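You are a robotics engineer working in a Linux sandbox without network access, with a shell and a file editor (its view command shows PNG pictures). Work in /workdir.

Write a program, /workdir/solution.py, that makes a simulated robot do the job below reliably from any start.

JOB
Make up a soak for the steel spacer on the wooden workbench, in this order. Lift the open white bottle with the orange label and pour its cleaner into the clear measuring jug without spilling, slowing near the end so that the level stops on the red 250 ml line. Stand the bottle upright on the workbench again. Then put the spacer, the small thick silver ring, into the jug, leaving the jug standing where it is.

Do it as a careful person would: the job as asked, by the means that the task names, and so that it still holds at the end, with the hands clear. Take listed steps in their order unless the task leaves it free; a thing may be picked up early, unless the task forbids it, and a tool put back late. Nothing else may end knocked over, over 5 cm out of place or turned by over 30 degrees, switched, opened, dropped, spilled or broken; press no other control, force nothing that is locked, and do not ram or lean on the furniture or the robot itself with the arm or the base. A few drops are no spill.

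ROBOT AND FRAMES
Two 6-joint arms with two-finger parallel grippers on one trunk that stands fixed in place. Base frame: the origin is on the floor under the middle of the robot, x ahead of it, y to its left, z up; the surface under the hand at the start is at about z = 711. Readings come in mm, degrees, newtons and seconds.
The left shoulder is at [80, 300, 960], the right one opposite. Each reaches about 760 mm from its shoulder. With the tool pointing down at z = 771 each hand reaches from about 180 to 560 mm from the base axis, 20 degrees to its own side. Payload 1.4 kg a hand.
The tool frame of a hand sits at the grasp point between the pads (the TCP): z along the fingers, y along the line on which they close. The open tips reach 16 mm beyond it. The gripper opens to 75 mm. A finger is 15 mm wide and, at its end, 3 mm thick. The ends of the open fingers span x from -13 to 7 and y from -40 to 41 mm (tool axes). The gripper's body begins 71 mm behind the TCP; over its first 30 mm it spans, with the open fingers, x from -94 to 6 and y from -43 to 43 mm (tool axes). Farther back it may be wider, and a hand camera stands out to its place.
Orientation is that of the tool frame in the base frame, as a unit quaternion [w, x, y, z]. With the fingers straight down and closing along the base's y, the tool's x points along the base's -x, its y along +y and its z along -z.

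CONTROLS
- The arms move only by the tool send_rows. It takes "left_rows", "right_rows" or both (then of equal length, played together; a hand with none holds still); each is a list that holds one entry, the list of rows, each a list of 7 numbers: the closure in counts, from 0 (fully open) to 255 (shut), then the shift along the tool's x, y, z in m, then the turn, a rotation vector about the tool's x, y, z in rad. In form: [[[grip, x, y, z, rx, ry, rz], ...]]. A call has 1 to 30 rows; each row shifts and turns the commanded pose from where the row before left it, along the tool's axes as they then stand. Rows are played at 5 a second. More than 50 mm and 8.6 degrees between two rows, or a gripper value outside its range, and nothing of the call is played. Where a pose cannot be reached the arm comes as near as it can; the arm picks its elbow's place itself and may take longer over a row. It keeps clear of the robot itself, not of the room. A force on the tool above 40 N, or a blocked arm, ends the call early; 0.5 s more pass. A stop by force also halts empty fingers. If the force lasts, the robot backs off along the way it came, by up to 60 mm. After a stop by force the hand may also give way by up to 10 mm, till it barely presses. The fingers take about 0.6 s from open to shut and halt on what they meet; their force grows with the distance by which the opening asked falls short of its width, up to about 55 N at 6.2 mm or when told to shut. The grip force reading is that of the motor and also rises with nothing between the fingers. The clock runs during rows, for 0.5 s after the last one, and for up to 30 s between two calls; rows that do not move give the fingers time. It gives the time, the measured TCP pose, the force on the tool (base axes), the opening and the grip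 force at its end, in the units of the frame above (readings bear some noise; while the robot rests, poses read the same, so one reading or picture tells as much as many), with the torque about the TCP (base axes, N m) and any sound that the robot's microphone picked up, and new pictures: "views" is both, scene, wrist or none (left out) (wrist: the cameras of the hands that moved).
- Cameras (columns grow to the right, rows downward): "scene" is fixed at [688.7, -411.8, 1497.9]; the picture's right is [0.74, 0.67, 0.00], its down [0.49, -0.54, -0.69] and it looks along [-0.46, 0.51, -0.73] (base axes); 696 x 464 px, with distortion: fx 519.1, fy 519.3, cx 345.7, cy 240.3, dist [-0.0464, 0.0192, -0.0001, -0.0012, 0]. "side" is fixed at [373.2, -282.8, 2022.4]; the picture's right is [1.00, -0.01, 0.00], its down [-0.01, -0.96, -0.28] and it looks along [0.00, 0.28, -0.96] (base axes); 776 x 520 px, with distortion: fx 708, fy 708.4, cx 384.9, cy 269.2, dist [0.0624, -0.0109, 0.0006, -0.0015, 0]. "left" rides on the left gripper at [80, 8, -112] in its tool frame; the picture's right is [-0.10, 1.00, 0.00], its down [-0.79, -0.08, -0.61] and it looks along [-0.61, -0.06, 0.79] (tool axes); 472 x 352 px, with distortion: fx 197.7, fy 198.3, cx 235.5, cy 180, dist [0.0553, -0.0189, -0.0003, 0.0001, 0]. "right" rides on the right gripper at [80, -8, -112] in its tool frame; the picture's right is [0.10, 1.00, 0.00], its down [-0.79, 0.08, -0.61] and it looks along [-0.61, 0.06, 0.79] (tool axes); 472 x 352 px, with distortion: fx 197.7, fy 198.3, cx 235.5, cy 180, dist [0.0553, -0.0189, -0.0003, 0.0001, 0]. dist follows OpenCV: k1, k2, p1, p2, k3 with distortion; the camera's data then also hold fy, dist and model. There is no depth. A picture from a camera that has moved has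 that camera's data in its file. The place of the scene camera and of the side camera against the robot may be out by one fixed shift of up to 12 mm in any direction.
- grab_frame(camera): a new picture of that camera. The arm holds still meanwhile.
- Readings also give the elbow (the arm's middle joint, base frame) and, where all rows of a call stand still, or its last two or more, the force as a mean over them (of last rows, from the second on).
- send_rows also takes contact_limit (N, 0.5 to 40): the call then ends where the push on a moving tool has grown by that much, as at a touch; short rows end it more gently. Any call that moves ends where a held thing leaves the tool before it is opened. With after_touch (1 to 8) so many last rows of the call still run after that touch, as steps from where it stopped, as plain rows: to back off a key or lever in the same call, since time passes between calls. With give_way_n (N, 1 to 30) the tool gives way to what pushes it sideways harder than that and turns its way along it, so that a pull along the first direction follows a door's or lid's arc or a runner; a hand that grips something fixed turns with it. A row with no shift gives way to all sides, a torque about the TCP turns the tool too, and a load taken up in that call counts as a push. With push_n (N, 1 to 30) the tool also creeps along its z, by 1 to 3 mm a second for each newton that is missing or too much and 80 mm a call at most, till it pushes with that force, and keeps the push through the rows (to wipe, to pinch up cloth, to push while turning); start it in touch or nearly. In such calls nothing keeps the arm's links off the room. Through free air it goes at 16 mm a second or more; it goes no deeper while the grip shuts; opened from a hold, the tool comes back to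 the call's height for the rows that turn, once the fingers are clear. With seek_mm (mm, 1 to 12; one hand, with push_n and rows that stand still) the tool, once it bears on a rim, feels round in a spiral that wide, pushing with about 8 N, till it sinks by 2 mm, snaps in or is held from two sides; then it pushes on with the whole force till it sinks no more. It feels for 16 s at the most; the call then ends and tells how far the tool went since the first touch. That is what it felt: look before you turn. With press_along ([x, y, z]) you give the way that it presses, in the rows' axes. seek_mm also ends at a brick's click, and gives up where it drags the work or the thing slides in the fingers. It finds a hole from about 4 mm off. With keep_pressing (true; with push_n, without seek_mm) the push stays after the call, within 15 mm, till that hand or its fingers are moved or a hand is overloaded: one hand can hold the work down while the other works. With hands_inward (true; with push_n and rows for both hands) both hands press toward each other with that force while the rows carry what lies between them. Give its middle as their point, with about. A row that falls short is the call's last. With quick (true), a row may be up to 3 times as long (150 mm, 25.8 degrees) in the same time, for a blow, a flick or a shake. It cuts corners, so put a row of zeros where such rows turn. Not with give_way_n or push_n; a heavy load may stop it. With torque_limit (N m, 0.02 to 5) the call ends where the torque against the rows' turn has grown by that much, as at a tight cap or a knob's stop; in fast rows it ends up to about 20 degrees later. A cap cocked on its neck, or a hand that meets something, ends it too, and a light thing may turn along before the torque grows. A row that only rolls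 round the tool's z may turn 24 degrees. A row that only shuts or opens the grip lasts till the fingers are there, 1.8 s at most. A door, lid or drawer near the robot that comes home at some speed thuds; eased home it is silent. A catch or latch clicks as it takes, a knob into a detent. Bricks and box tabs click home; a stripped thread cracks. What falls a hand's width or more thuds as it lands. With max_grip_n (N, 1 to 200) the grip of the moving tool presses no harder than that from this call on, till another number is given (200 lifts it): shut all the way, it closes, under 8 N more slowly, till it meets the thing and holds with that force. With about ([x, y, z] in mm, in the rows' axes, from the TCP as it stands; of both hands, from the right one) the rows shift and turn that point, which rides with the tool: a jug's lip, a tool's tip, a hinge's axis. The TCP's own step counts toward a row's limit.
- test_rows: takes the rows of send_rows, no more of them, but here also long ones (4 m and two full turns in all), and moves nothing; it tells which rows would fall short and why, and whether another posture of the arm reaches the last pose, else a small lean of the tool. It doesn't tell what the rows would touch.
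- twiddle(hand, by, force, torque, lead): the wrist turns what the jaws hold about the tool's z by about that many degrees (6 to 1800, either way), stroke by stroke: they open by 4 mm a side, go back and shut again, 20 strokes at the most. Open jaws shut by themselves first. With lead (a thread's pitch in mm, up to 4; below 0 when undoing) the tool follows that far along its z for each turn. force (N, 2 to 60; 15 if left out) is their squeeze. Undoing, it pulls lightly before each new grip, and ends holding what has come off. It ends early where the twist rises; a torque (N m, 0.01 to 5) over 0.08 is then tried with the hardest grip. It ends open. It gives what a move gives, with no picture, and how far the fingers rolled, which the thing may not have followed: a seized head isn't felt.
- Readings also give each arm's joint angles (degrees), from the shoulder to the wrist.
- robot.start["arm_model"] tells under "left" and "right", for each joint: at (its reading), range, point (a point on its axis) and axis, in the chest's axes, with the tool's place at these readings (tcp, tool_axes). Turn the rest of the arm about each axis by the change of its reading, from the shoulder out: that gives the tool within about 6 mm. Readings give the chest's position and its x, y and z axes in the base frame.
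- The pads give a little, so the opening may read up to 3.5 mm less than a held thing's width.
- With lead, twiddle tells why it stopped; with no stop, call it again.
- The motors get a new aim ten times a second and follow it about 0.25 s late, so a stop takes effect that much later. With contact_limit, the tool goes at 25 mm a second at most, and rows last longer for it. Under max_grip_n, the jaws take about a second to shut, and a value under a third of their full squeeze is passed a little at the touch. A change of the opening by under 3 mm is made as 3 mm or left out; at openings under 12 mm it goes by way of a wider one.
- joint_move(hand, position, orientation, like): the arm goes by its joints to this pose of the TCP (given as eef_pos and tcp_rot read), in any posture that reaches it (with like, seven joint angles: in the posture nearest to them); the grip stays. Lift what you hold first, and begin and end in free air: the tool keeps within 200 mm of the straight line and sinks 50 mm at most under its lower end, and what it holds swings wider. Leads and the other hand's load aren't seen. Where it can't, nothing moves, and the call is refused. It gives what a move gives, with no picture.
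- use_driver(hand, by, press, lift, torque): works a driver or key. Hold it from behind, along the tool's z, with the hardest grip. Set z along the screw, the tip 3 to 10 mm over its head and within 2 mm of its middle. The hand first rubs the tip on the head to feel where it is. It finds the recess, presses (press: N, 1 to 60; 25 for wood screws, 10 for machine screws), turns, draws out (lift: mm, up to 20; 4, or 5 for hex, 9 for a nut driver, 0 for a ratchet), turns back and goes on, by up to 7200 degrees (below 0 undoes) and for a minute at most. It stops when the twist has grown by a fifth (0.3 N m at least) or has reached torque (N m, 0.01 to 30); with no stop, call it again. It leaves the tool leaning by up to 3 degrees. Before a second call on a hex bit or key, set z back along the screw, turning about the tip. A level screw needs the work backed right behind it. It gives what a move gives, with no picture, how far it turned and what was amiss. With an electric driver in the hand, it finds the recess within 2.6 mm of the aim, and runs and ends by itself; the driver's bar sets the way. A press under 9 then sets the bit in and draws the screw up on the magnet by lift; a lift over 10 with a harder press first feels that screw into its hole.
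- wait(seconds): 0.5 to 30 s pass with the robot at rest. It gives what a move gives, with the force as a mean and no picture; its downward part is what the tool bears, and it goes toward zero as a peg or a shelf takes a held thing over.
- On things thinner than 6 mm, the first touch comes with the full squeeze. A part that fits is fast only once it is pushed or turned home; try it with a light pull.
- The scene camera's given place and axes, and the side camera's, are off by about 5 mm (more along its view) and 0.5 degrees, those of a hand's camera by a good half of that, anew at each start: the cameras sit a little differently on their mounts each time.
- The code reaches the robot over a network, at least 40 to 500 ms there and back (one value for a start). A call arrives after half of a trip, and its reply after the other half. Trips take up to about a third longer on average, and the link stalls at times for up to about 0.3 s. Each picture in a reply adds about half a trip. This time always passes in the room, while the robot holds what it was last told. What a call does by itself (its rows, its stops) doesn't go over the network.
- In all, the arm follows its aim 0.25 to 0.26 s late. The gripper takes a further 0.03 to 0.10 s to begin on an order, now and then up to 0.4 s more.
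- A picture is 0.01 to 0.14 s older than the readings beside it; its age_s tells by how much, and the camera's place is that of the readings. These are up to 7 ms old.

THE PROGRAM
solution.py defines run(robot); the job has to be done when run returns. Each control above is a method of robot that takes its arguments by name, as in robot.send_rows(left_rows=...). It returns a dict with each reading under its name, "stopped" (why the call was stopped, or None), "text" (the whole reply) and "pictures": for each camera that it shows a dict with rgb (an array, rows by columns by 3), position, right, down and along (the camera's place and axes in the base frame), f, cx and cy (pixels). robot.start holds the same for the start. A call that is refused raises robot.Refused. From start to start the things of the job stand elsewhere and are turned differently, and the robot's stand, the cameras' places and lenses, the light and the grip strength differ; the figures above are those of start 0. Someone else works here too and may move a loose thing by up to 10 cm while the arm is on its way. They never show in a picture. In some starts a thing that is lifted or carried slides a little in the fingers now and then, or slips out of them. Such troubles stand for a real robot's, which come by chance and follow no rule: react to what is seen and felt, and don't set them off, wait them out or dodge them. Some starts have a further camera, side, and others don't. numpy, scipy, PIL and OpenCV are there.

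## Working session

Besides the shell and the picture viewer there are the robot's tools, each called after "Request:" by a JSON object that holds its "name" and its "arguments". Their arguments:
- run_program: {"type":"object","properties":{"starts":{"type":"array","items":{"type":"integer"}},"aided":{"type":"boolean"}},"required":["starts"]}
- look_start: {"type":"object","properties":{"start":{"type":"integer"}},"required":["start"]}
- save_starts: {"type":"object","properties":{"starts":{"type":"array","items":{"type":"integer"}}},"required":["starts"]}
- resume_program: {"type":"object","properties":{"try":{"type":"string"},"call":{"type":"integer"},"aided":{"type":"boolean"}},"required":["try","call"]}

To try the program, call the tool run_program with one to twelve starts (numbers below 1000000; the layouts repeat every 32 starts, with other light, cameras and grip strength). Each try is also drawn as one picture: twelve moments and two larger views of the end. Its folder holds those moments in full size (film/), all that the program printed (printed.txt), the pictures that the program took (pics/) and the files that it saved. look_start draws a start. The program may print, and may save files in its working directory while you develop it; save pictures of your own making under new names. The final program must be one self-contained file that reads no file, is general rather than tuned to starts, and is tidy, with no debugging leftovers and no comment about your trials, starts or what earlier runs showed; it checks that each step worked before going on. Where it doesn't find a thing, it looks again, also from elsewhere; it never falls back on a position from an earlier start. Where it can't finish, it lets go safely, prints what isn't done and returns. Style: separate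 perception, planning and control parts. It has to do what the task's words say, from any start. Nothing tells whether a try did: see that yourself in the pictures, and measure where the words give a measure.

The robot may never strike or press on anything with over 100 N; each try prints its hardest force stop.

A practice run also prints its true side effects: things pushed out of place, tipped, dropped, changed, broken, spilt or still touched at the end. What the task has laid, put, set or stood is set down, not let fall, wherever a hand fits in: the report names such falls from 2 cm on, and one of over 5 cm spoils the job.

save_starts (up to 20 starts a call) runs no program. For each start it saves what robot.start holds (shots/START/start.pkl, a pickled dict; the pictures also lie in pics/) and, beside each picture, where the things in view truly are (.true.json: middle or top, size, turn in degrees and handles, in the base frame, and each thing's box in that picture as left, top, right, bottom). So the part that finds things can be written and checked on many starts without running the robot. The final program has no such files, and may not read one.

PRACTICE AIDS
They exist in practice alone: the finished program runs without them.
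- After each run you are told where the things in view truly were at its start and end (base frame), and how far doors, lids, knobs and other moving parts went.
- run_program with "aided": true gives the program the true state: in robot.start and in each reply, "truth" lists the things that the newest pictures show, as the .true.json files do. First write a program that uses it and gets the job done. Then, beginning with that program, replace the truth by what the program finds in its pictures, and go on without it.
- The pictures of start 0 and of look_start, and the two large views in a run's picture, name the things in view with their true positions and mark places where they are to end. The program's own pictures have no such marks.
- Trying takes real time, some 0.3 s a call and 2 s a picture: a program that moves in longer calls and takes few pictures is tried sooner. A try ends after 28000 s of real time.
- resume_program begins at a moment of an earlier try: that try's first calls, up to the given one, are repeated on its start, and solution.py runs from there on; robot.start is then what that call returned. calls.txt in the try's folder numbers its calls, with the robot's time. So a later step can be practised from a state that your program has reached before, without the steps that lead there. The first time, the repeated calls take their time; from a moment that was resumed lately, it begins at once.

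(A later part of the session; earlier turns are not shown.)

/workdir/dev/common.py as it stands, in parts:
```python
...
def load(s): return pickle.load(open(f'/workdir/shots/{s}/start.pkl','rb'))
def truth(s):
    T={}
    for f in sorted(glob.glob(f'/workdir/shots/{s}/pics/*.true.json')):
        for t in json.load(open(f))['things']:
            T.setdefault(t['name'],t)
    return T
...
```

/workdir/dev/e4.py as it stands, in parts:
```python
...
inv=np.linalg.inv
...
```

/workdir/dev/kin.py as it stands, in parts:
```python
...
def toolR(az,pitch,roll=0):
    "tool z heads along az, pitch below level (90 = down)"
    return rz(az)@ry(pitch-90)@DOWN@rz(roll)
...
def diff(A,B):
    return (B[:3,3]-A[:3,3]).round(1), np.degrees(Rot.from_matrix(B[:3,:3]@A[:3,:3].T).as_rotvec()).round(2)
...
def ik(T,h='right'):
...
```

View /workdir/v/a.png

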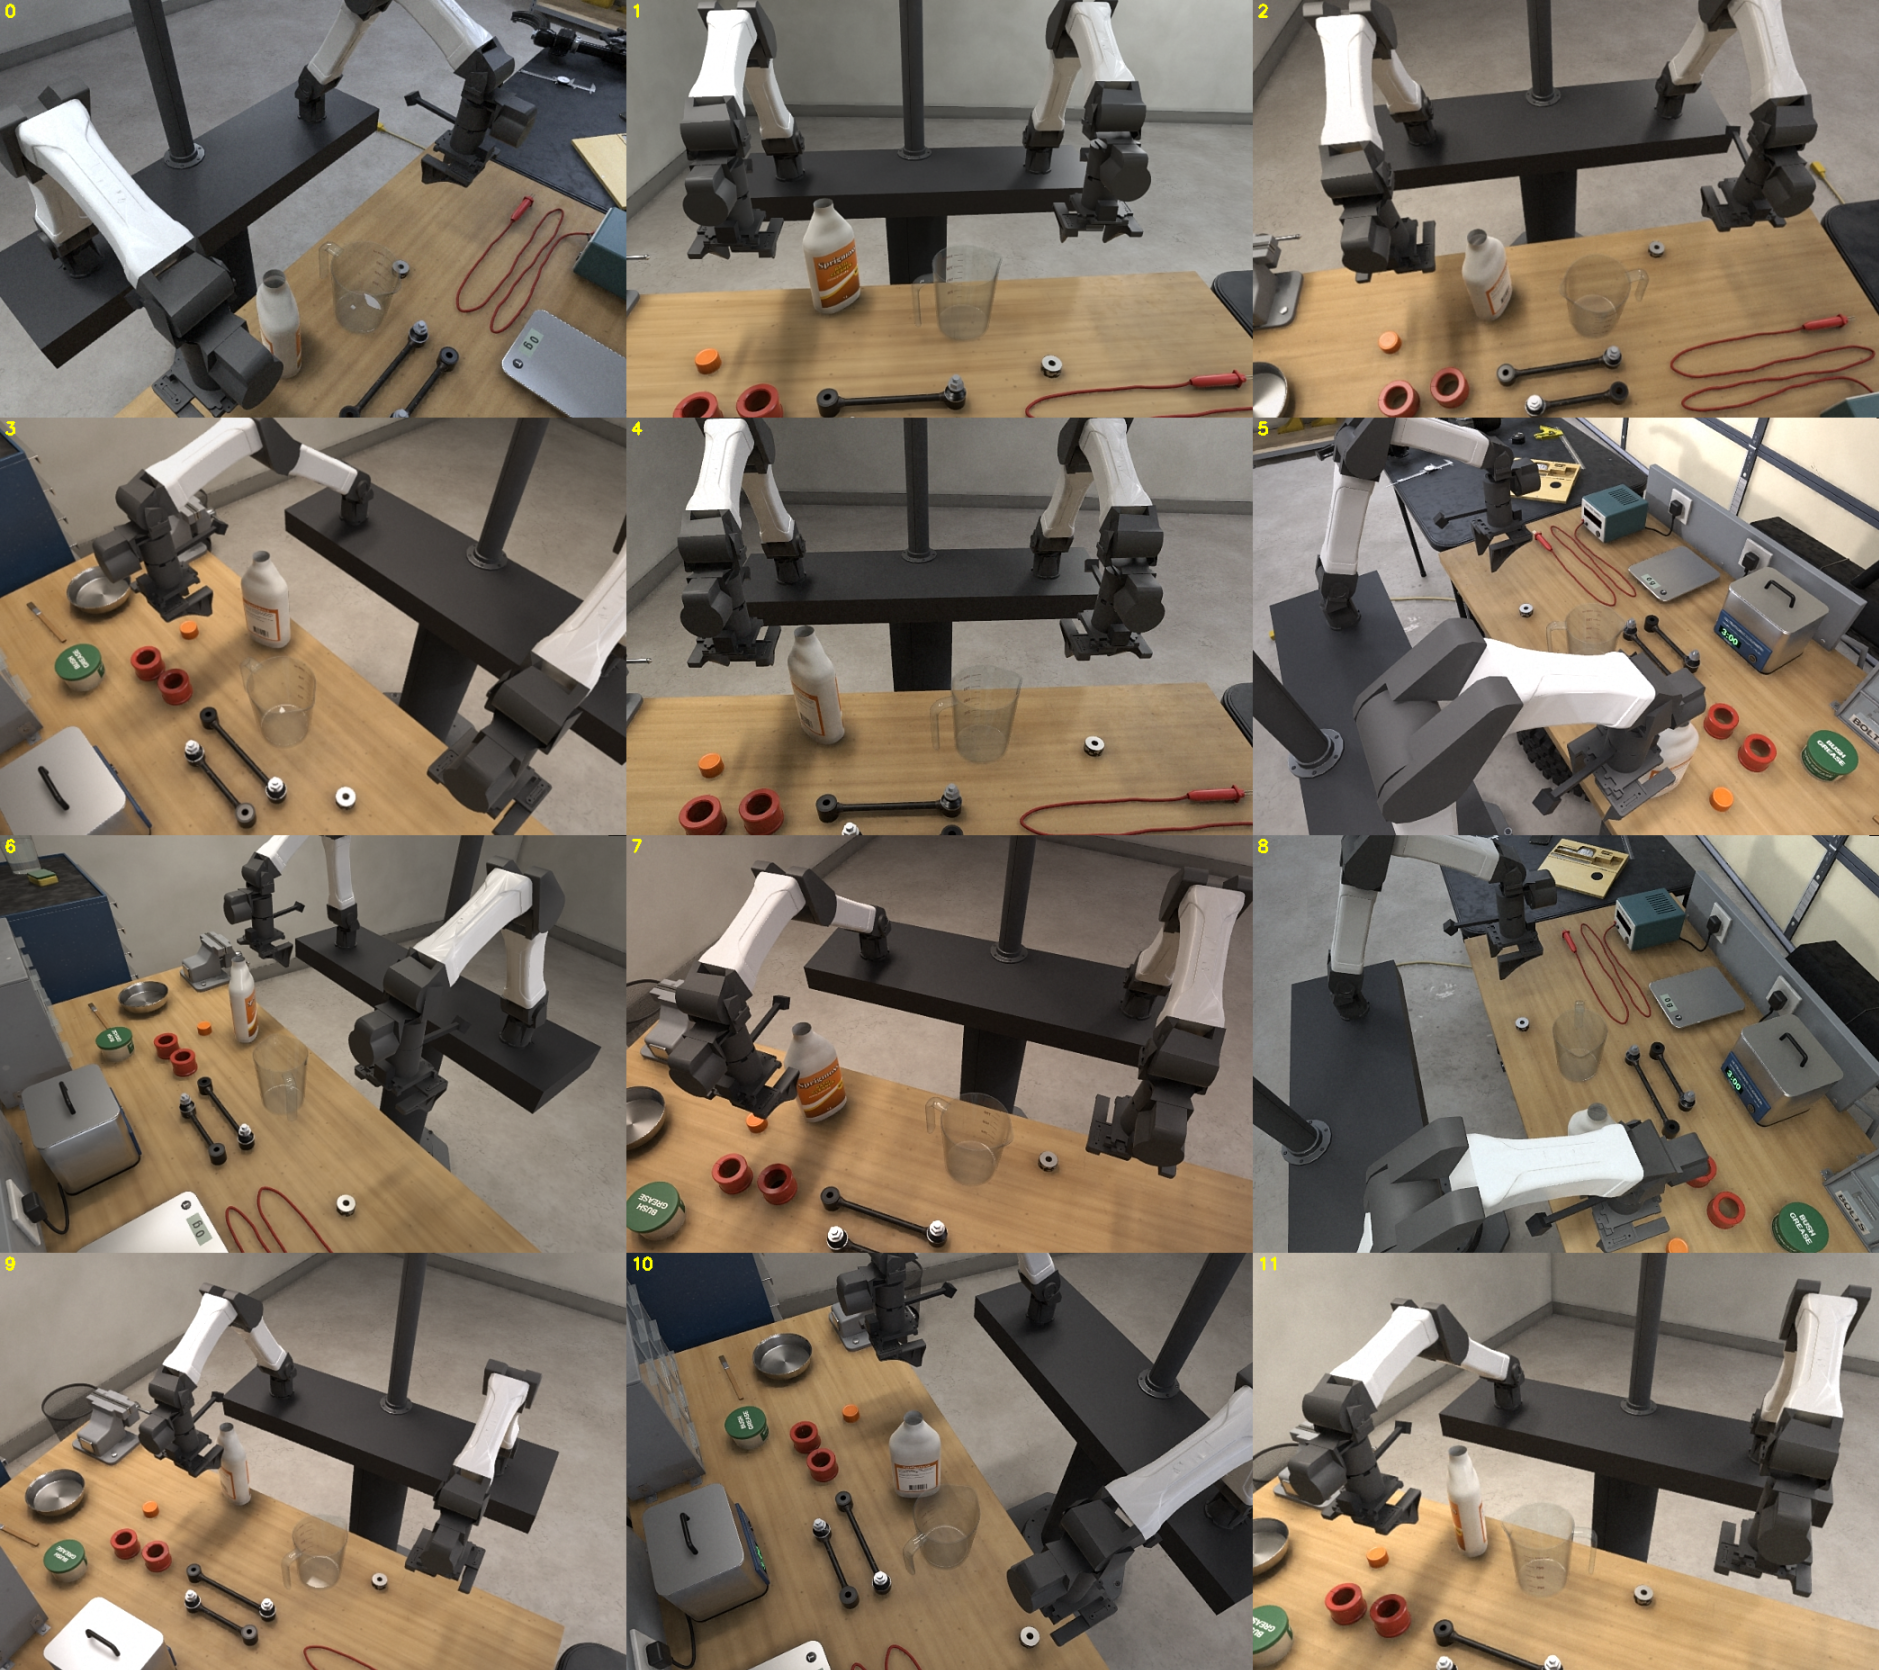

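View /workdir/v/b.png

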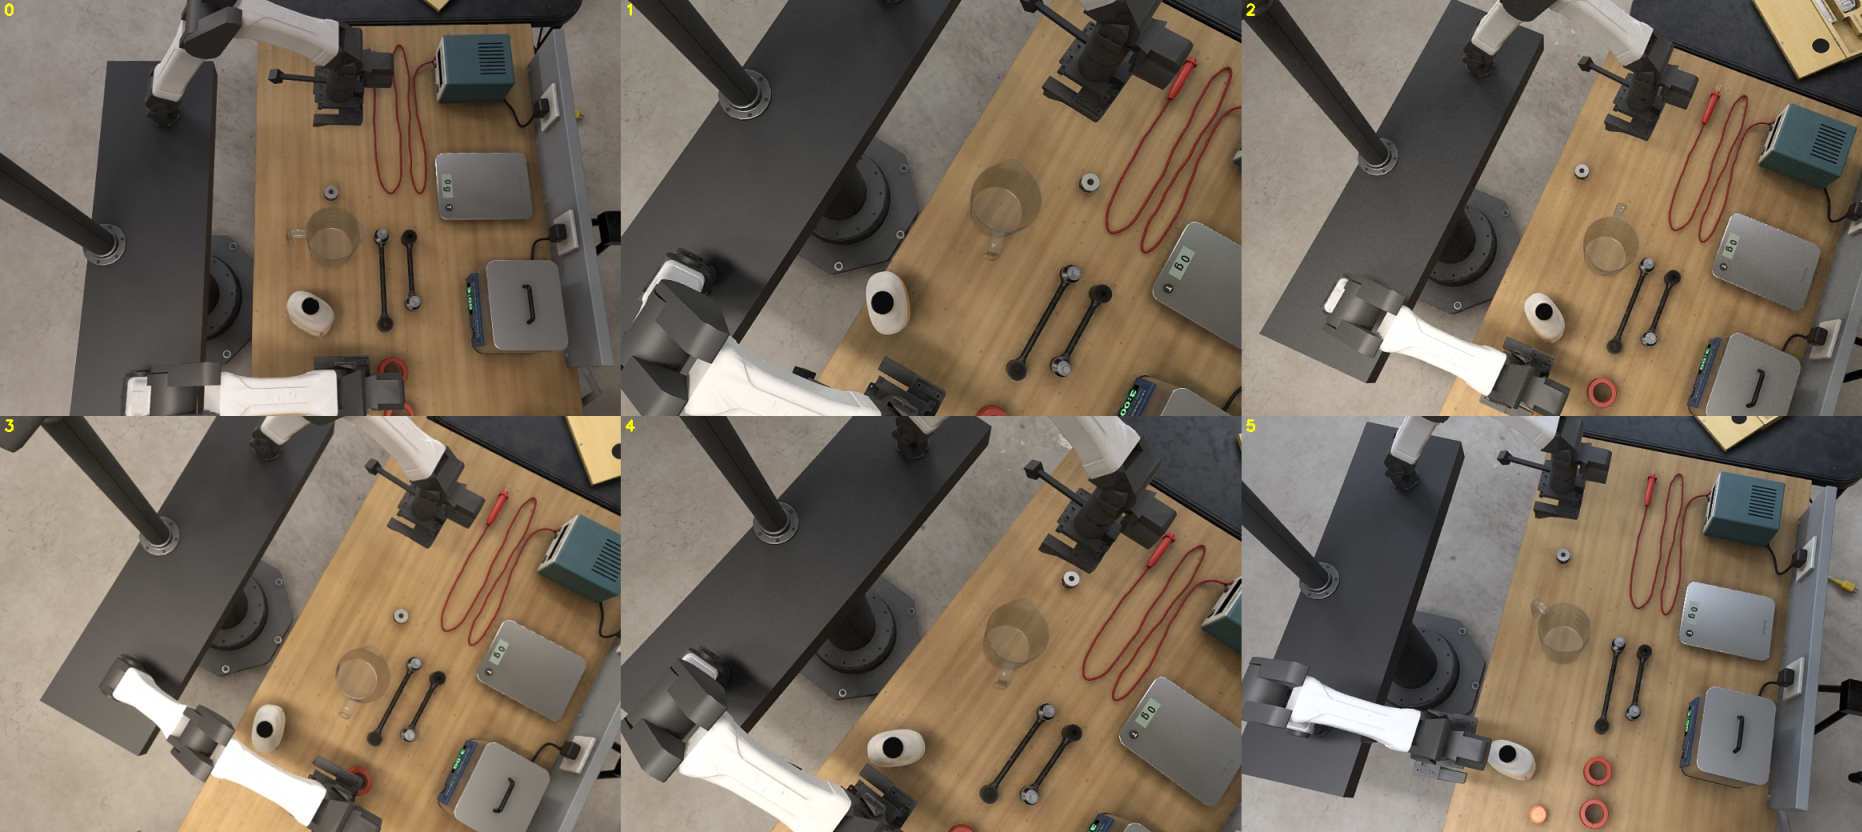

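```bash
cd /workdir; head -c 1500 runs/005_start26/calls.txt; echo; grep ' right t' runs/005_start26/printed.txt | tail -22 | cut -c1-260; ls runs/005_start26 runs/005_start26/pics | head -20; python -c "
import pickle;r=pickle.load(open('shots/0/start.pkl','rb'));print(r.keys());print(r['arm_model']['right'])"
```

```text
1 1.4 s send_rows
2 3.4 s send_rows
3 4.9 s send_rows
4 6.1 s send_rows
5 6.1 s grab_frame
6 8.1 s send_rows
7 8.1 s grab_frame
8 9.2 s send_rows
9 9.2 s grab_frame
10 10.7 s send_rows
11 10.8 s grab_frame
12 12.5 s send_rows
13 12.5 s grab_frame
14 13.4 s send_rows
15 13.4 s grab_frame
16 15.4 s send_rows
17 15.6 s grab_frame
18 15.6 s grab_frame
19 17.4 s send_rows
20 18.9 s wait
21 19.0 s grab_frame
22 22.3 s send_rows
23 23.5 s send_rows
24 24.4 s send_rows
25 28.0 s send_rows
26 28.1 s grab_frame
27 28.1 s grab_frame
28 30.3 s send_rows
29 30.4 s grab_frame
30 30.4 s grab_frame
31 32.6 s send_rows
32 32.7 s grab_frame
33 32.8 s grab_frame
34 35.0 s send_rows
35 35.0 s grab_frame
36 35.1 s grab_frame
37 36.5 s send_rows
38 36.5 s grab_frame
39 37.7 s send_rows
40 37.8 s grab_frame
41 39.0 s send_rows
42 39.0 s grab_frame
43 40.4 s send_rows
44 40.4 s grab_frame
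45 41.6 s send_rows
46 41.7 s grab_frame
47 43.1 s send_rows
48 43.1 s grab_frame
49 44.5 s send_rows
50 44.6 s grab_frame
51 45.9 s send_rows
52 45.9 s grab_frame
53 47.3 s send_rows
54 47.3 s grab_frame
55 48.7 s send_rows
56 48.8 s grab_frame
57 50.0 s send_rows
58 50.0 s grab_frame
59 51.4 s send_rows
60 51.4 s grab_frame
61 52.8 s send_rows
62 52.9 s grab_frame
63 54.1 s send_rows
64 54.1 s grab_frame
65 55.3 s send_rows
66 55.4 s grab_frame
67 56.9 s wait
68 57.0 s grab_frame
69 58.6 s wait
70 58.6 s grab_frame
71 60.2 s wait
72 60.2 s grab_frame
73 61.8 s wait
74 61.9 s grab_frame
75 63.4 s wait
76 63.5 s gr
 right t 17.4 pos [357.0, -255.1, 853.9] err [-19.3  -1.2 -23.9] [-1.1  5.9 -1.3] q [-11.8, 0.1, 0.0, 148.4, -0.9, 42.1, -39.7] F [-3.4, 0.3, -9.4] Tq [0.05, -0.07, 0.06] w 59.2 55.2
wait right t 18.9 pos [357.1, -255.3, 854.0] err [-19.2  -1.4 -23.8] [-1.1  5.9 -1.3] q [-11.8, 0.1, 0.0, 148.4, -1.0, 42.1, -39.7] F [-0.8, 0.3, -8.5] Tq [0.06, -0.12, 0.03] w 59.2 54.2
 right t 24.4 pos [358.7, -256.9, 873.2] err [-17.6  -3.  -24.6] [-1.2  6.1 -1.5] q [-12.0, -3.3, 0.0, 145.6, 5.5, 42.2, -40.0] F [-1.4, 1.8, -9.2] Tq [0.03, -0.13, 0.01] w 59.2 54.2
 right t 28.0 pos [458.1, -159.9, 880.2] err [-21.5  -9.6 -29.3] [-2.4  6.7 -1.5] q [6.2, 16.8, 0.0, 122.9, -0.7, 46.8, -32.7] F [-7.8, -0.2, -5.5] Tq [0.01, -0.09, -0.07] w 59.2 53.9
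 right t 30.3 pos [453.1, -160.1, 867.7] err [-26.7  -9.4 -40.2] [-1.8  8.6 -1.3] q [11.3, 15.7, 0.0, 122.0, 5.4, 59.4, -40.8] F [-0.3, -0.5, -9.0] Tq [0.17, 0.0, 0.02] w 59.2 54.6
 right t 32.6 pos [451.3, -150.2, 862.8] err [-25.8  -6.7 -34.7] [-1.4  8.3 -0.7] q [18.7, 15.1, 0.0, 122.0, 6.6, 73.6, -46.2] F [2.1, 0.4, -6.5] Tq [0.22, 0.12, -0.02] w 59.2 54.7
 right t 35.0 pos [449.9, -141.1, 857.8] err [-23.1  -9.1 -24.6] [-1.   6.8 -1.1] q [26.7, 16.3, 0.0, 122.6, 4.8, 89.6, -50.0] F [-2.2, -1.4, -3.6] Tq [0.2, 0.15, -0.04] w 59.2 54.9
 right t 36.5 pos [448.2, -137.6, 854.4] err [-24.   -7.6 -27.5] [-0.7  7.1 -0.6] q [28.1, 17.0, 0.0, 122.6, 4.5, 92.0, -51.0] F [-5.0, -3.2, -4.9] Tq [0.32, 0.07, -0.08] w 59.2 54.8
 right t 37.7 pos [448.7, -138.8, 853.0] err [-24.5  -6.3 -28.6] [-0.3  7.4  0.1] q [28.8, 17.5, 0.0, 122.7, 4.5, 93.8, -52.7] F [1.2, -1.1, -4.3] Tq [0.29, 0.3, 0.07] w 59.2 54.6
 right t 39.0 pos [448.7, -140.6, 852.7] err [-25.3  -5.8 -28.7] [-0.   7.6  0.1] q [29.6, 17.8, 0.0, 122.7, 4.5, 96.2, -53.8] F [-1.4, -0.7, -3.6] Tq [0.32, 0.2, -0.07] w 59.2 54.0
 right t 40.4 pos [449.3, -141.7, 853.2] err [-25.4  -4.9 -28.1] [0.2 7.5 0.1] q [30.5, 18.1, 0.0, 122.7, 4.4, 98.7, -55.1] F [-1.1, -1.3, -4.0] Tq [0.35, 0.26, -0.01] w 59.2 54.4
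 right t 41.6 pos [450.4, -142.9, 852.7] err [-25.   -4.3 -28.6] [0.5 7.7 0.6] q [31.0, 18.7, 0.0, 122.7, 4.0, 100.7, -56.7] F [-1.4, -0.8, -4.5] Tq [0.33, 0.25, -0.02] w 59.2 54.4
 right t 43.1 pos [450.8, -144.8, 853.2] err [-25.1  -4.7 -30.2] [0.2 7.4 0.4] q [32.0, 19.2, 0.0, 122.7, 3.8, 103.8, -57.9] F [-3.2, -2.5, -3.8] Tq [0.36, 0.23, 0.0] w 59.2 55.0
 right t 44.5 pos [452.9, -145.1, 855.0] err [-23.5  -3.7 -30.5] [0.7 7.5 0.8] q [32.7, 19.7, 0.0, 122.4, 3.6, 106.0, -59.3] F [-1.5, -2.7, -3.8] Tq [0.29, 0.22, 0.0] w 59.2 54.8
 right t 45.9 pos [453.5, -146.0, 857.1] err [-23.3  -3.6 -30.7] [0.6 7.2 0.6] q [33.7, 20.0, 0.0, 122.4, 3.3, 108.8, -60.6] F [-4.0, -3.0, -6.2] Tq [0.3, 0.12, -0.07] w 59.2 54.6
 right t 47.3 pos [455.8, -146.7, 859.0] err [-21.2  -3.5 -31.1] [0.7 7.2 0.7] q [34.4, 20.8, 0.0, 121.8, 3.3, 111.4, -62.0] F [-1.9, -3.0, -5.9] Tq [0.34, 0.16, 0.03] w 59.2 54.4
 right t 48.7 pos [456.8, -147.3, 861.6] err [-20.4  -3.6 -30.8] [0.8 7.3 1. ] q [35.0, 21.1, 0.0, 121.8, 2.9, 113.6, -63.8] F [-2.2, -2.5, -4.8] Tq [0.32, 0.22, -0.03] w 59.2 53.7
 right t 50.0 pos [458.2, -145.7, 865.6] err [-19.1  -1.8 -30.2] [1.2 6.9 1.2] q [36.0, 21.5, 0.0, 121.6, 2.3, 116.3, -64.9] F [-3.1, -3.3, -4.6] Tq [0.33, 0.14, -0.01] w 59.2 54.3
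 right t 51.4 pos [459.6, -146.4, 868.3] err [-17.7  -2.5 -30.8] [0.9 7.  1.5] q [36.7, 22.1, 0.0, 121.4, 2.2, 118.8, -66.8] F [-2.1, -2.5, -3.5] Tq [0.28, 0.24, -0.01] w 59.2 55.0
 right t 52.8 pos [460.6, -145.8, 871.9] err [-16.6  -2.2 -30.6] [0.7 6.8 1.8] q [37.5, 22.7, 0.0, 121.2, 1.7, 121.5, -68.6] F [-2.3, -2.7, -3.4] Tq [0.24, 0.26, -0.02] w 59.2 54.7
 right t 54.1 pos [461.0, -146.0, 874.9] err [-16.   -2.9 -30.9] [0.7 6.6 1.4] q [38.4, 23.4, 0.0, 120.8, 1.5, 124.5, -69.8] F [-4.7, -5.6, -2.4] Tq [0.32, 0.29, 0.02] w 59.2 54.3
 right t 55.3 pos [462.3, -145.2, 878.6] err [-14.4  -2.9 -30.5] [0.7 6.6 1.7] q [39.0, 23.9, 0.0, 120.7, 0.8, 126.9, -71.8] F [-1.8, -2.0, -4.8] Tq [0.26, 0.17, 0.02] w 59.2 54.7
runs/005_start26:
calls.txt
film
film.png
fit1.png
fit2.png
fit3.png
fit4.png
fit5.png
fit6.png
fit7.png
pics
printed.txt
solution.py

runs/005_start26/pics:
000_left.json
000_left.png
000_right.json
000_right.png
dict_keys(['stopped', 'text', 'clock', 'left_eef_pos', 'left_tcp_rot', 'left_contact_force', 'left_torque', 'left_grip_width', 'left_grasp_force', 'left_joint angles', 'left_elbow', 'right_eef_pos', 'right_tcp_rot', 'right_contact_force', 'right_torque', 'right_grip_width', 'right_grasp_force', 'right_joint angles', 'right_elbow', 'chest position', 'chest axes', 'pictures', 'arm_model'])
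{'at': [0.21, 26.83, 0.0, 93.28, 60.0, 90.29, -0.25], 'range': [[-148.0, 173.0], [-88.0, 118.0], [0.0, 0.0], [2.0, 175.0], [-88.0, 88.0], [2.0, 178.0], [-118.0, 118.0]], 'point': [[60.0, -300.0, -40.9], [80.0, -299.9, 0.0], [80.0, -299.9, 0.0], [199.2, -299.5, 235.6], [441.2, -298.6, 164.6], [480.6, -298.5, 90.5], [441.0, -298.8, 55.3]], 'axis': [[0.0, 0.0, 1.0], [-0.0036, 1.0, 0.0], [0.0, 0.0, 0.0], [-0.0036, 1.0, 0.0], [-0.0036, 1.0, 0.0], [-1.0, -0.0036, 0.002], [-0.0019, -0.005, -1.0]], 'slides': [False, False, False, False, False, False, False], 'tcp': [396.7, -299.8, -75.6], 'tool_axes': [[-1.0, -0.008, 0.002], [-0.008, 1.0, -0.005], [-0.0019, -0.005, -1.0]]}
```

Request:
{"name": "save_starts", "arguments": {"starts": [32,33,34,35,36,37,38,39,40,41,42,43,44,45,46,47,48,49,50,51]}}

```text
shots/32: start.pkl, pics/000_scene.true.json, pics/000_right.true.json, pics/000_left.true.json, pics/000_side.true.json
shots/33: start.pkl, pics/000_scene.true.json, pics/000_right.true.json, pics/000_left.true.json, pics/000_side.true.json
shots/34: start.pkl, pics/000_scene.true.json, pics/000_right.true.json, pics/000_left.true.json, pics/000_side.true.json
shots/35: start.pkl, pics/000_scene.true.json, pics/000_right.true.json, pics/000_left.true.json, pics/000_side.true.json
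shots/36: start.pkl, pics/000_scene.true.json, pics/000_right.true.json, pics/000_left.true.json, pics/000_side.true.json
shots/37: start.pkl, pics/000_scene.true.json, pics/000_right.true.json, pics/000_left.true.json, pics/000_side.true.json
shots/38: start.pkl, pics/000_scene.true.json, pics/000_right.true.json, pics/000_left.true.json, pics/000_side.true.json
shots/39: start.pkl, pics/000_scene.true.json, pics/000_right.true.json, pics/000_left.true.json, pics/000_side.true.json
shots/40: start.pkl, pics/000_scene.true.json, pics/000_right.true.json, pics/000_left.true.json, pics/000_side.true.json
shots/41: start.pkl, pics/000_scene.true.json, pics/000_right.true.json, pics/000_left.true.json, pics/000_side.true.json
shots/42: start.pkl, pics/000_scene.true.json, pics/000_right.true.json, pics/000_left.true.json, pics/000_side.true.json
shots/43: start.pkl, pics/000_scene.true.json, pics/000_right.true.json, pics/000_left.true.json, pics/000_side.true.json
shots/44: start.pkl, pics/000_scene.true.json, pics/000_right.true.json, pics/000_left.true.json, pics/000_side.true.json
shots/45: start.pkl, pics/000_scene.true.json, pics/000_right.true.json, pics/000_left.true.json, pics/000_side.true.json
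shots/46: start.pkl, pics/000_scene.true.json, pics/000_right.true.json, pics/000_left.true.json, pics/000_side.true.json
shots/47: start.pkl, pics/000_scene.true.json, pics/000_right.true.json, pics/000_left.true.json, pics/000_side.true.json
shots/48: start.pkl, pics/000_scene.true.json, pics/000_right.true.json, pics/000_left.true.json, pics/000_side.true.json
shots/49: start.pkl, pics/000_scene.true.json, pics/000_right.true.json, pics/000_left.true.json, pics/000_side.true.json
shots/50: start.pkl, pics/000_scene.true.json, pics/000_right.true.json, pics/000_left.true.json, pics/000_side.true.json
shots/51: start.pkl, pics/000_scene.true.json, pics/000_right.true.json, pics/000_left.true.json, pics/000_side.true.json
```

```bash
cd /workdir/dev; mkdir -p src; cat > src/a_geo.py <<'EOF'
"""Pour 250 ml of cleaner into the jug, stand the bottle up again and put the spacer into the jug.

Lengths are in mm, angles in degrees and poses are 4 x 4 matrices in the robot's base frame.
The file has four parts: geometry, perception, planning and control.
"""
import cv2
import numpy as np
from numpy.linalg import inv, norm
from scipy.spatial.transform import Rotation


class Trouble(Exception):
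    """A step could not be done."""


# ======================================================================================
# Geometry and arm kinematics
# ======================================================================================

def shift(x=0.0, y=0.0, z=0.0):
    pose = np.eye(4)
    pose[:3, 3] = x, y, z
    return pose


def turn(x=0.0, y=0.0, z=0.0):
    """Rotation by the rotation vector (x, y, z)."""
    pose = np.eye(4)
    pose[:3, :3] = cv2.Rodrigues(np.radians([x, y, z]))[0]
    return pose


def twist(v):
    return shift(*v[:3]) @ turn(*v[3:])


def untwist(pose):
    return np.r_[pose[:3, 3], np.degrees(Rotation.from_matrix(pose[:3, :3]).as_rotvec())]


def apply(pose, points):
    return points @ pose[:3, :3].T + pose[:3, 3]


def unit(v):
    return v / (norm(v, axis=-1, keepdims=True) + 1e-9)


def heading(v):
    return float(np.degrees(np.arctan2(v[1], v[0])))


def wrap(angle, period=360.0):
    return (angle + period / 2) % period - period / 2


def tilt_of(pose):
    return float(np.degrees(np.arccos(np.clip(pose[2, 2], -1, 1))))


def tool_pose(position, azimuth, pitch):
    """The fingers head along azimuth, point pitch below level and close along a level line."""
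    return shift(*position) @ turn(z=azimuth) @ turn(y=pitch + 90)


def blend(a, b, share):
    step = untwist(inv(a) @ b)
    return a @ twist(step * share)


def distance(a, b):
    """Shift and turn between two poses."""
    step = untwist(inv(a) @ b)
    return norm(step[:3]), norm(step[3:])


class Chain:
    """Kinematics of one arm: base turn, three parallel hinges, wrist yaw and wrist roll."""
    UPPER, FORE, WRIST, HAND, HAND_OFFSET, SHOULDER_OFFSET, ELBOW_BEND = 264.0, 252.3, 74.0, 166.0, 44.3, 20.0, -13.76
    LOW = np.array([-140, -80, 10, -80, -80, -110])
    HIGH = np.array([140, 110, 168, 80, 80, 110])

    def __init__(self, side):
        self.base = np.array([60.0, 300.0 if side == "left" else -300.0, 960.0])

    def radial(self, point):
        return heading(np.asarray(point)[:2] - self.base[:2])

    def joints(self, pose):
        """Joint angles for a tool pose; NaN where it is out of reach."""
        x_axis, z_axis = pose[:3, 0], pose[:3, 2]
        wrist = pose[:3, 3] - self.HAND * z_axis - self.HAND_OFFSET * x_axis - self.base
        swing = np.arctan2(wrist[1], wrist[0])
        out = np.array([np.cos(swing), np.sin(swing), 0])
        yaw = np.arcsin(np.clip(z_axis @ [-out[1], out[0], 0], -1, 1))
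        slope = np.arctan2(z_axis @ out, z_axis[2]) % (2 * np.pi)
        r = np.hypot(*wrist[:2]) - self.SHOULDER_OFFSET - self.WRIST * np.sin(slope)
        z = wrist[2] - self.WRIST * np.cos(slope)
        cos_elbow = (r * r + z * z - self.UPPER ** 2 - self.FORE ** 2) / (2 * self.UPPER * self.FORE)
        if abs(cos_elbow) >= 1:
            return np.full(6, np.nan)
        bend = np.arccos(cos_elbow)
        shoulder = np.arctan2(r, z) - np.arctan2(self.FORE * np.sin(bend), self.UPPER + self.FORE * cos_elbow)
        elbow = bend - np.radians(self.ELBOW_BEND)
        unrolled = np.cos(slope) * out - [0, 0, np.sin(slope)]
        roll = np.arctan2(x_axis @ np.cross(z_axis, unrolled), x_axis @ unrolled)
        return np.degrees([swing, shoulder, elbow, slope - shoulder - elbow, yaw, roll])

    def frames(self, q):
        """The frame of each joint, and last that of the tool."""
        steps = [shift(*self.base) @ turn(z=q[0]),
                 shift(x=self.SHOULDER_OFFSET) @ turn(y=q[1]),
                 shift(z=self.UPPER) @ turn(y=q[2] + self.ELBOW_BEND),
                 shift(z=self.FORE) @ turn(y=q[3] - self.ELBOW_BEND),
                 shift(z=self.WRIST) @ turn(x=-q[4]),
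                 turn(z=q[5]),
                 shift(self.HAND_OFFSET, 0, self.HAND)]
        frames = steps[:1]
        for step in steps[1:]:
            frames.append(frames[-1] @ step)
        return frames

    def margin(self, pose):
        """How far the nearest joint stays from its limit."""
        q = self.joints(pose)
        return -99.0 if np.isnan(q[0]) else float(np.minimum(q - self.LOW, self.HIGH - q).min())

    def weight_torques(self, q, point):
        """Joint torques (N m) from a weight of one newton that hangs at a point."""
        axes = [(0, 0, 1), (0, 1, 0), (0, 1, 0), (0, 1, 0), (-1, 0, 0), (0, 0, 1)]
        return np.array([(f[:3, :3] @ a) @ np.cross(point - f[:3, 3], [0, 0, -1e-3])
                         for f, a in zip(self.frames(q), axes)])
EOF
cat > t1.py <<'EOF'
import sys;sys.path.insert(0,'src')
from a_geo import *
import kin,re
np.set_printoptions(precision=2,suppress=True,linewidth=200)
C=Chain('right')
T=tool_pose([400,-200,850],40,30)@turn(z=20);q=C.joints(T);print(q,kin.ik(T),np.abs(C.frames(q)[-1]-T).max(),np.abs(kin.toolR(40,30,20)-T[:3,:3]).max())
A=[];B=[];TT=[]
import glob
for f in glob.glob('../runs/00[56]*/printed.txt'):
 for l in open(f):
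  m=re.search(r'(right|left) t (\S+) pos (\[.*?\]) err (\[.*?\]) (\[.*?\]) q (\[.*?\]) F (\[.*?\]) Tq (\[.*?\]) w (\S+)',l)
  if not m or m[1]=='left': continue
  v=[np.array([float(x) for x in re.findall(r'-?\d+\.?\d*',m[i])]) for i in range(3,9)]
  q=v[3][[0,1,3,4,5,6]].copy();q[4]=90-q[4];Fr=C.frames(q);T=Fr[-1].copy();T[:3,3]=v[0]
  cm=turn(*(-v[2]))@T;cm[:3,3]=v[0]-v[1]
  dq=C.joints(T)-C.joints(cm)
  axes=[(0,0,1),(0,1,0),(0,1,0),(0,1,0),(-1,0,0),(0,0,1)]
  tau=np.array([(f[:3,:3]@a)@(np.cross(v[0]-f[:3,3],v[4])/1000+v[5]) for f,a in zip(Fr,axes)])
  A.append(dq);B.append(tau)
  print(m[2],m[9],dq,tau,C.weight_torques(q,apply(T,np.array([30,0,25.])))*7)
A=np.array(A);B=np.array(B);print((A*B).sum(0)/(A*A).sum(0)*57.3)
EOF
python t1.py; python -c "
from common import *
print([('side' in load(s)['pictures']) for s in range(32,52)])
for s in (0,32,1,33): t=truth(s);print(t['bath cleaner bottle'],t['measuring jug']['centre'],load(s)['pictures']['scene']['position'],load(s)['pictures']['side']['position'])"
```

```text
[  2.1    7.54 152.14 -33.49  32.14  -1.27] [  2.1    7.54 152.14 -33.49  57.86  -1.27] 2.8421709430404007e-13 3.400058012914542e-16
1.4 75.0 [-0.01  1.27 -1.18  0.71  0.07 -0.19] [ 0.14 -0.93 -3.14 -2.79 -0.    0.03] [0.   2.79 1.87 0.12 0.   0.  ]
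3.4 75.0 [-0.11  0.    0.18 -0.71 -0.22  0.29] [-0.49 -0.38 -1.61 -1.08 -0.14 -0.18] [ 0.    1.8   2.2   0.44 -0.48  0.  ]
4.9 75.0 [-0.12 -0.39 -0.88  0.24 -0.72  0.71] [-0.26 -0.28 -0.69 -0.19  0.04  0.02] [ 0.    1.42  1.77  0.08 -0.93  0.  ]
6.1 75.0 [ 0.11 -0.74 -0.56  0.24 -0.6   0.56] [-0.21 -0.45 -0.42  0.09  0.17  0.07] [ 0.    1.43  1.48  0.08 -0.93  0.01]
8.1 75.0 [ 0.04 -0.81  0.09  0.1  -0.02  0.3 ] [ 0.18 -0.1   0.45  0.37  0.19  0.11] [ 0.    1.44  1.33  0.05 -0.93 -0.05]
9.2 75.0 [ 0.16 -0.66 -0.31  0.22  0.17  0.62] [-0.25 -0.19 -0.25 -0.04  0.04 -0.01] [ 0.    1.52  1.35  0.17 -0.91 -0.05]
10.7 75.0 [-0.4  -0.62 -0.35  0.51  0.68 -0.21] [-0.05 -0.62 -0.16  0.08  0.35  0.04] [ 0.    1.71  1.51  0.42 -0.81 -0.05]
12.5 75.0 [ 0.08 -0.21 -0.14  0.26  0.31  0.34] [-0.08 -0.7   0.05  0.07  0.39  0.09] [ 0.    1.95  1.66  0.66 -0.68 -0.05]
13.4 75.0 [ 0.02  0.91 -0.09 -0.3   0.55  0.12] [-0.81  0.61 -0.55 -0.39 -0.71 -0.27] [ 0.    1.95  1.68  0.67 -0.66 -0.05]
15.4 59.2 [ 0.07  0.67 -0.05 -0.28  0.26 -0.14] [ 0.4  -0.21 -0.04 -0.1   0.32 -0.06] [ 0.    1.96  1.7   0.68 -0.65 -0.04]
17.4 59.2 [ 0.22  1.58  1.83  2.24 -2.74 -0.12] [ 0.3   2.76  3.65  1.36 -0.61  0.  ] [ 0.    1.81  1.81  0.55 -0.65 -0.07]
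18.9 59.2 [ 0.18  1.58  1.77  2.33 -2.72 -0.18] [ 0.15  2.21  2.43  0.75 -0.6  -0.08] [ 0.    1.81  1.81  0.55 -0.65 -0.07]
24.4 59.2 [ 0.    1.76  1.52  2.65 -2.85 -0.27] [ 0.61  2.45  3.05  0.96 -0.47 -0.04] [ 0.    1.82  1.93  0.55 -0.65 -0.07]
28.0 59.2 [-0.3   0.84  2.07  4.3  -2.01 -0.42] [0.94 2.68 4.23 1.95 0.13 0.25] [ 0.    2.74  2.2   0.77 -0.54 -0.04]
30.3 59.2 [-0.33  2.55  2.28  3.53 -0.67  0.82] [-0.13  3.54  3.    1.06 -0.34  0.09] [ 0.    2.76  2.26  0.79 -0.31  0.04]
32.6 59.2 [-0.08  2.39  1.17  4.36  0.62  1.4 ] [-0.18  2.43  1.44  0.37  0.03  0.17] [ 0.    2.8   2.32  0.84 -0.02  0.14]
35.0 59.2 [-0.27  0.88  1.1   4.54  1.14  2.02] [-0.24  1.75  2.14  1.02  0.18  0.32] [0.   2.79 2.27 0.83 0.32 0.24]
36.5 59.2 [-0.22  1.17  1.3   4.22  1.89  2.03] [-0.51  2.49  3.61  1.73  0.15  0.5 ] [0.   2.78 2.24 0.81 0.36 0.24]
37.7 59.2 [-0.34  1.19  1.38  4.21  2.87  1.74] [-0.55  1.78  1.31  0.51  0.29  0.2 ] [0.   2.78 2.22 0.8  0.41 0.26]
39.0 59.2 [-0.31  1.03  1.44  4.42  3.21  2.04] [-0.12  1.61  1.71  0.75  0.39  0.4 ] [0.   2.76 2.2  0.78 0.46 0.27]
40.4 59.2 [-0.17  0.86  1.48  4.44  3.3   2.28] [-0.34  1.8   1.88  0.83  0.41  0.37] [0.   2.76 2.18 0.77 0.51 0.28]
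41.6 59.2 [-0.32  0.79  1.49  4.5   4.05  2.05] [-0.11  2.    2.02  0.87  0.52  0.39] [0.   2.75 2.16 0.76 0.55 0.29]
43.1 59.2 [-0.1   0.94  1.83  3.98  3.56  2.19] [-0.48  1.93  2.61  1.23  0.35  0.43] [0.   2.74 2.13 0.74 0.61 0.3 ]
44.5 59.2 [-0.29  0.94  1.72  3.91  4.36  2.08] [-0.83  1.81  2.15  0.97  0.21  0.33] [0.   2.74 2.12 0.73 0.66 0.31]
45.9 59.2 [-0.09  0.94  1.87  3.69  3.99  2.34] [-0.63  2.88  3.56  1.55  0.39  0.55] [0.   2.72 2.09 0.71 0.71 0.32]
47.3 59.2 [-0.24  1.13  1.59  3.72  4.27  2.26] [-0.87  2.59  2.84  1.17  0.42  0.42] [0.   2.72 2.07 0.69 0.76 0.33]
48.7 59.2 [-0.35  0.92  1.62  3.88  4.68  2.1 ] [-0.69  2.2   2.54  1.09  0.42  0.44] [0.   2.72 2.05 0.68 0.79 0.34]
50.0 59.2 [-0.2   0.81  1.72  3.42  4.85  2.24] [-0.85  2.15  2.79  1.18  0.31  0.47] [0.   2.72 2.04 0.67 0.83 0.35]
51.4 59.2 [-0.33  0.88  1.71  3.4   5.02  1.79] [-0.69  1.69  2.12  0.93  0.33  0.36] [0.   2.71 2.02 0.66 0.88 0.35]
52.8 59.2 [-0.26  0.84  1.86  3.08  4.99  1.46] [-0.75  1.7   2.2   0.98  0.29  0.34] [0.   2.71 1.99 0.64 0.91 0.35]
54.1 59.2 [-0.21  0.93  1.82  3.13  4.68  1.92] [-1.5   1.57  3.06  1.42 -0.06  0.43] [0.   2.69 1.95 0.61 0.96 0.36]
55.3 59.2 [-0.31  0.82  1.84  3.07  4.96  1.65] [-0.51  2.06  2.19  0.83  0.54  0.36] [0.   2.69 1.94 0.6  0.98 0.36]
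[80.43 84.75 88.94 15.74  4.98 10.72]
[True, True, True, True, True, True, True, True, True, True, True, True, True, True, True, True, True, True, True, True]
{'name': 'bath cleaner bottle', 'centre': [382.0, -142.0, 835.0], 'size': [100.0, 62.0, 248.0], 'yaw': 149.0, 'tilt': 0, 'foot_top_z': [711.0, 959.0]} [417.0, 23.0, 783.0] [ 688.7 -411.8 1497.9] [ 373.2 -282.8 2022.4]
{'name': 'bath cleaner bottle', 'centre': [382.0, -142.0, 835.0], 'size': [100.0, 62.0, 248.0], 'yaw': 149.0, 'tilt': 0, 'foot_top_z': [711.0, 959.0]} [417.0, 23.0, 783.0] [ 817.8  115.8 1549.9] [ 314.1 -235.6 2032.4]
{'name': 'bath cleaner bottle', 'centre': [345.0, -172.0, 835.0], 'size': [100.0, 62.0, 248.0], 'yaw': 132.0, 'tilt': 0, 'foot_top_z': [711.0, 959.0]} [429.0, 64.0, 783.0] [1071.2  -18.5 1366.5] [ 411.3 -134.7 1753.8]
{'name': 'bath cleaner bottle', 'centre': [345.0, -172.0, 835.0], 'size': [100.0, 62.0, 248.0], 'yaw': 132.0, 'tilt': 0, 'foot_top_z': [711.0, 959.0]} [429.0, 64.0, 783.0] [ 753.8 -303.1 1604.6] [ 278.7  -43.3 2110.8]
```

```bash
cd /workdir/dev; cat > t2.py <<'EOF'
import sys;sys.path.insert(0,'src')
from a_geo import *
C=Chain('right');L=Chain('left')
def win(ok):
    if not ok: return '-'
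    runs=np.split(np.array(ok),np.nonzero(np.diff(ok)>5)[0]+1);return ' '.join(f'{r[0]}..{r[-1]}' for r in runs)
Bs=[(300,-300),(300,-180),(335,-280),(335,-180),(380,-300),(380,-230),(380,-140),(440,-300),(440,-150),(490,-230),(490,-80),(560,-150),(560,-50)]
for ph,h in((20,120),(28,120),(28,133),(33,133)):
    print('pitch',ph,h)
    for b in Bs:
        m={az:min(C.margin(shift(b[0],b[1],711+dz)@turn(z=az)@tool_pose([-4-k,0,h],0,ph)) for k,dz in((0,0),(40,0),(75,15),(0,40))) for az in range(-120,121,5)}
        print('  ',b,round(C.radial(b)),win([a for a in m if m[a]>0]),'best',max(range(0,121,5),key=m.get),round(max(m.values())),end=' |')
    print()
print('neck')
for b in Bs:
    o=''
    for ph in(45,55,65,75,85):
        ok=[az for az in range(-150,151,5) if min(C.margin(tool_pose([b[0],b[1],711+226+dz],az,ph)) for dz in(0,50))>0]
        o+=f' p{ph}: {win(ok)}'
    print(b,o)
print('observe')
for j in [(390,57),(410,-58),(420,120),(450,0),(520,-60),(530,90),(340,0),(590,0),(440,-150),(440,200)]:
    o=''
    for ph,z in((15,780),(22,790),(30,810),(38,830)):
        ok=[az for az in range(-170,171,5) if L.margin(tool_pose([j[0]-120*np.cos(np.radians(az)),j[1]-120*np.sin(np.radians(az)),z],az,ph))>0]
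        o+=f' p{ph}: {win(ok)}'
    print(j,o)
print('look')
for p in[(250,-400,1020),(300,-400,1020),(300,-450,1050),(330,-400,1020),(330,-330,1050)]:
    print(p,[(az,ph,round(C.margin(tool_pose(p,az,ph)))) for az in(20,45,60) for ph in(50,60,70)])
EOF
python t2.py
```

```text
pitch 20 120
   (300, -300) 0 - best 35 -8 |   (300, -180) 27 -15..-15 best 65 2 |   (335, -280) 4 -40..-35 45..45 best 45 2 |   (335, -180) 24 -25..-15 60..70 best 70 10 |   (380, -300) 0 -50..-35 35..50 best 50 10 |   (380, -230) 12 -40..-20 45..65 best 55 11 |   (380, -140) 27 -30..-5 55..85 best 65 13 |   (440, -300) 0 -60..-25 25..60 best 40 16 |   (440, -150) 22 -40..5 40..85 best 60 19 |   (490, -230) 9 -55..75 best 45 23 |   (490, -80) 27 -40..95 best 60 30 |   (560, -150) 17 -50..85 best 45 34 |   (560, -50) 27 -40..95 best 55 39 |
pitch 28 120
   (300, -300) 0 -40..-40 40..40 best 40 0 |   (300, -180) 27 -20..-10 65..75 best 70 7 |   (335, -280) 4 -45..-30 40..55 best 50 10 |   (335, -180) 24 -30..-10 55..80 best 70 17 |   (380, -300) 0 -60..-30 30..60 best 50 18 |   (380, -230) 12 -45..-15 40..70 best 60 18 |   (380, -140) 27 -35..0 50..90 best 70 20 |   (440, -300) 0 -65..-20 20..65 best 40 22 |   (440, -150) 22 -45..90 best 60 25 |   (490, -230) 9 -60..80 best 45 27 |   (490, -80) 27 -45..100 best 60 35 |   (560, -150) 17 -55..85 best 45 40 |   (560, -50) 27 -40..95 best 50 46 |
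pitch 28 133
   (300, -300) 0 -40..-40 40..40 best 40 2 |   (300, -180) 27 -20..-10 65..75 best 70 8 |   (335, -280) 4 -45..-30 40..55 best 50 11 |   (335, -180) 24 -30..-10 55..80 best 70 17 |   (380, -300) 0 -60..-30 30..60 best 50 18 |   (380, -230) 12 -45..-15 40..70 best 60 18 |   (380, -140) 27 -35..5 50..90 best 70 20 |   (440, -300) 0 -65..-15 15..65 best 40 23 |   (440, -150) 22 -45..90 best 60 26 |   (490, -230) 9 -60..80 best 45 28 |   (490, -80) 27 -45..100 best 60 35 |   (560, -150) 17 -55..85 best 45 40 |   (560, -50) 27 -40..95 best 50 46 |
pitch 33 133
   (300, -300) 0 -45..-35 35..45 best 45 5 |   (300, -180) 27 -25..-5 60..80 best 75 13 |   (335, -280) 4 -50..-30 35..60 best 50 14 |   (335, -180) 24 -35..-5 50..85 best 70 20 |   (380, -300) 0 -60..-25 25..60 best 50 23 |   (380, -230) 12 -50..-10 35..75 best 60 24 |   (380, -140) 27 -40..10 40..95 best 70 25 |   (440, -300) 0 -70..70 best 45 26 |   (440, -150) 22 -50..90 best 60 29 |   (490, -230) 9 -65..80 best 45 32 |   (490, -80) 27 -45..100 best 60 39 |   (560, -150) 17 -55..85 best 45 45 |   (560, -50) 27 -40..95 best 50 51 |
neck
(300, -300)  p45: -75..75 p55: -80..80 p65: -85..85 p75: -95..95 p85: -115..115
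(300, -180)  p45: -50..105 p55: -55..105 p65: -60..115 p75: -70..120 p85: -85..140
(335, -280)  p45: -70..80 p55: -75..85 p65: -80..90 p75: -90..100 p85: -110..115
(335, -180)  p45: -55..100 p55: -60..105 p65: -60..110 p75: -70..115 p85: -90..135
(380, -300)  p45: -80..80 p55: -80..80 p65: -85..85 p75: -90..90 p85: -110..110
(380, -230)  p45: -65..90 p55: -70..95 p65: -70..95 p75: -75..100 p85: -95..120
(380, -140)  p45: -50..105 p55: -55..105 p65: -55..110 p75: -55..110 p85: -50..100
(440, -300)  p45: -75..75 p55: -80..80 p65: -80..80 p75: -75..75 p85: -
(440, -150)  p45: -55..95 p55: -55..95 p65: -50..95 p75: -40..85 p85: -
(490, -230)  p45: -65..80 p55: -60..80 p65: -55..75 p75: -35..55 p85: -
(490, -80)  p45: -40..95 p55: -35..90 p65: -20..75 p75: - p85: -
(560, -150)  p45: -45..75 p55: -35..65 p65: 5..30 p75: - p85: -
(560, -50)  p45: -25..75 p55: 0..55 p65: - p75: - p85: -
observe
(390, 57)  p15: -90..-70 -5..15 p22: -95..-60 -10..20 p30: -100..-55 -15..25 p38: -105..30
(410, -58)  p15: -105..-75 -20..15 p22: -110..-55 -35..20 p30: -115..25 p38: -115..25
(420, 120)  p15: -80..-60 5..25 p22: -85..-50 0..30 p30: -90..-50 -5..35 p38: -95..-35 -20..40
(450, 0)  p15: -95..-65 -10..20 p22: -100..-50 -25..25 p30: -105..30 p38: -110..35
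(520, -60)  p15: -100..-50 -25..25 p22: -100..25 p30: -100..25 p38: -100..25
(530, 90)  p15: -85..-50 0..35 p22: -90..40 p30: -95..45 p38: -95..45
(340, 0)  p15: -100..-80 -15..5 p22: -105..-70 -25..10 p30: -110..-65 -25..15 p38: -115..20
(590, 0)  p15: -90..30 p22: -90..30 p30: -90..30 p38: -90..30
(440, -150)  p15: -110..-60 -40..10 p22: -110..15 p30: -115..15 p38: -110..15
(440, 200)  p15: -65..-45 15..35 p22: -70..-40 10..40 p30: -75..-40 10..45 p38: -80..-30 0..50
look
(250, -400, 1020) [(20, 50, 12), (20, 60, 9), (20, 70, 5), (45, 50, -6), (45, 60, -3), (45, 70, -3), (60, 50, -16), (60, 60, -11), (60, 70, -7)]
(300, -400, 1020) [(20, 50, 21), (20, 60, 15), (20, 70, 9), (45, 50, 3), (45, 60, 3), (45, 70, 1), (60, 50, -9), (60, 60, -6), (60, 70, -4)]
(300, -450, 1050) [(20, 50, 10), (20, 60, 5), (20, 70, 0), (45, 50, -11), (45, 60, -9), (45, 70, -9), (60, 50, -23), (60, 60, -18), (60, 70, -15)]
(330, -400, 1020) [(20, 50, 25), (20, 60, 18), (20, 70, 10), (45, 50, 7), (45, 60, 5), (45, 70, 2), (60, 50, -6), (60, 60, -4), (60, 70, -3)]
(330, -330, 1050) [(20, 50, 24), (20, 60, 15), (20, 70, 6), (45, 50, 10), (45, 60, 5), (45, 70, 0), (60, 50, -2), (60, 60, -3), (60, 70, -5)]
```

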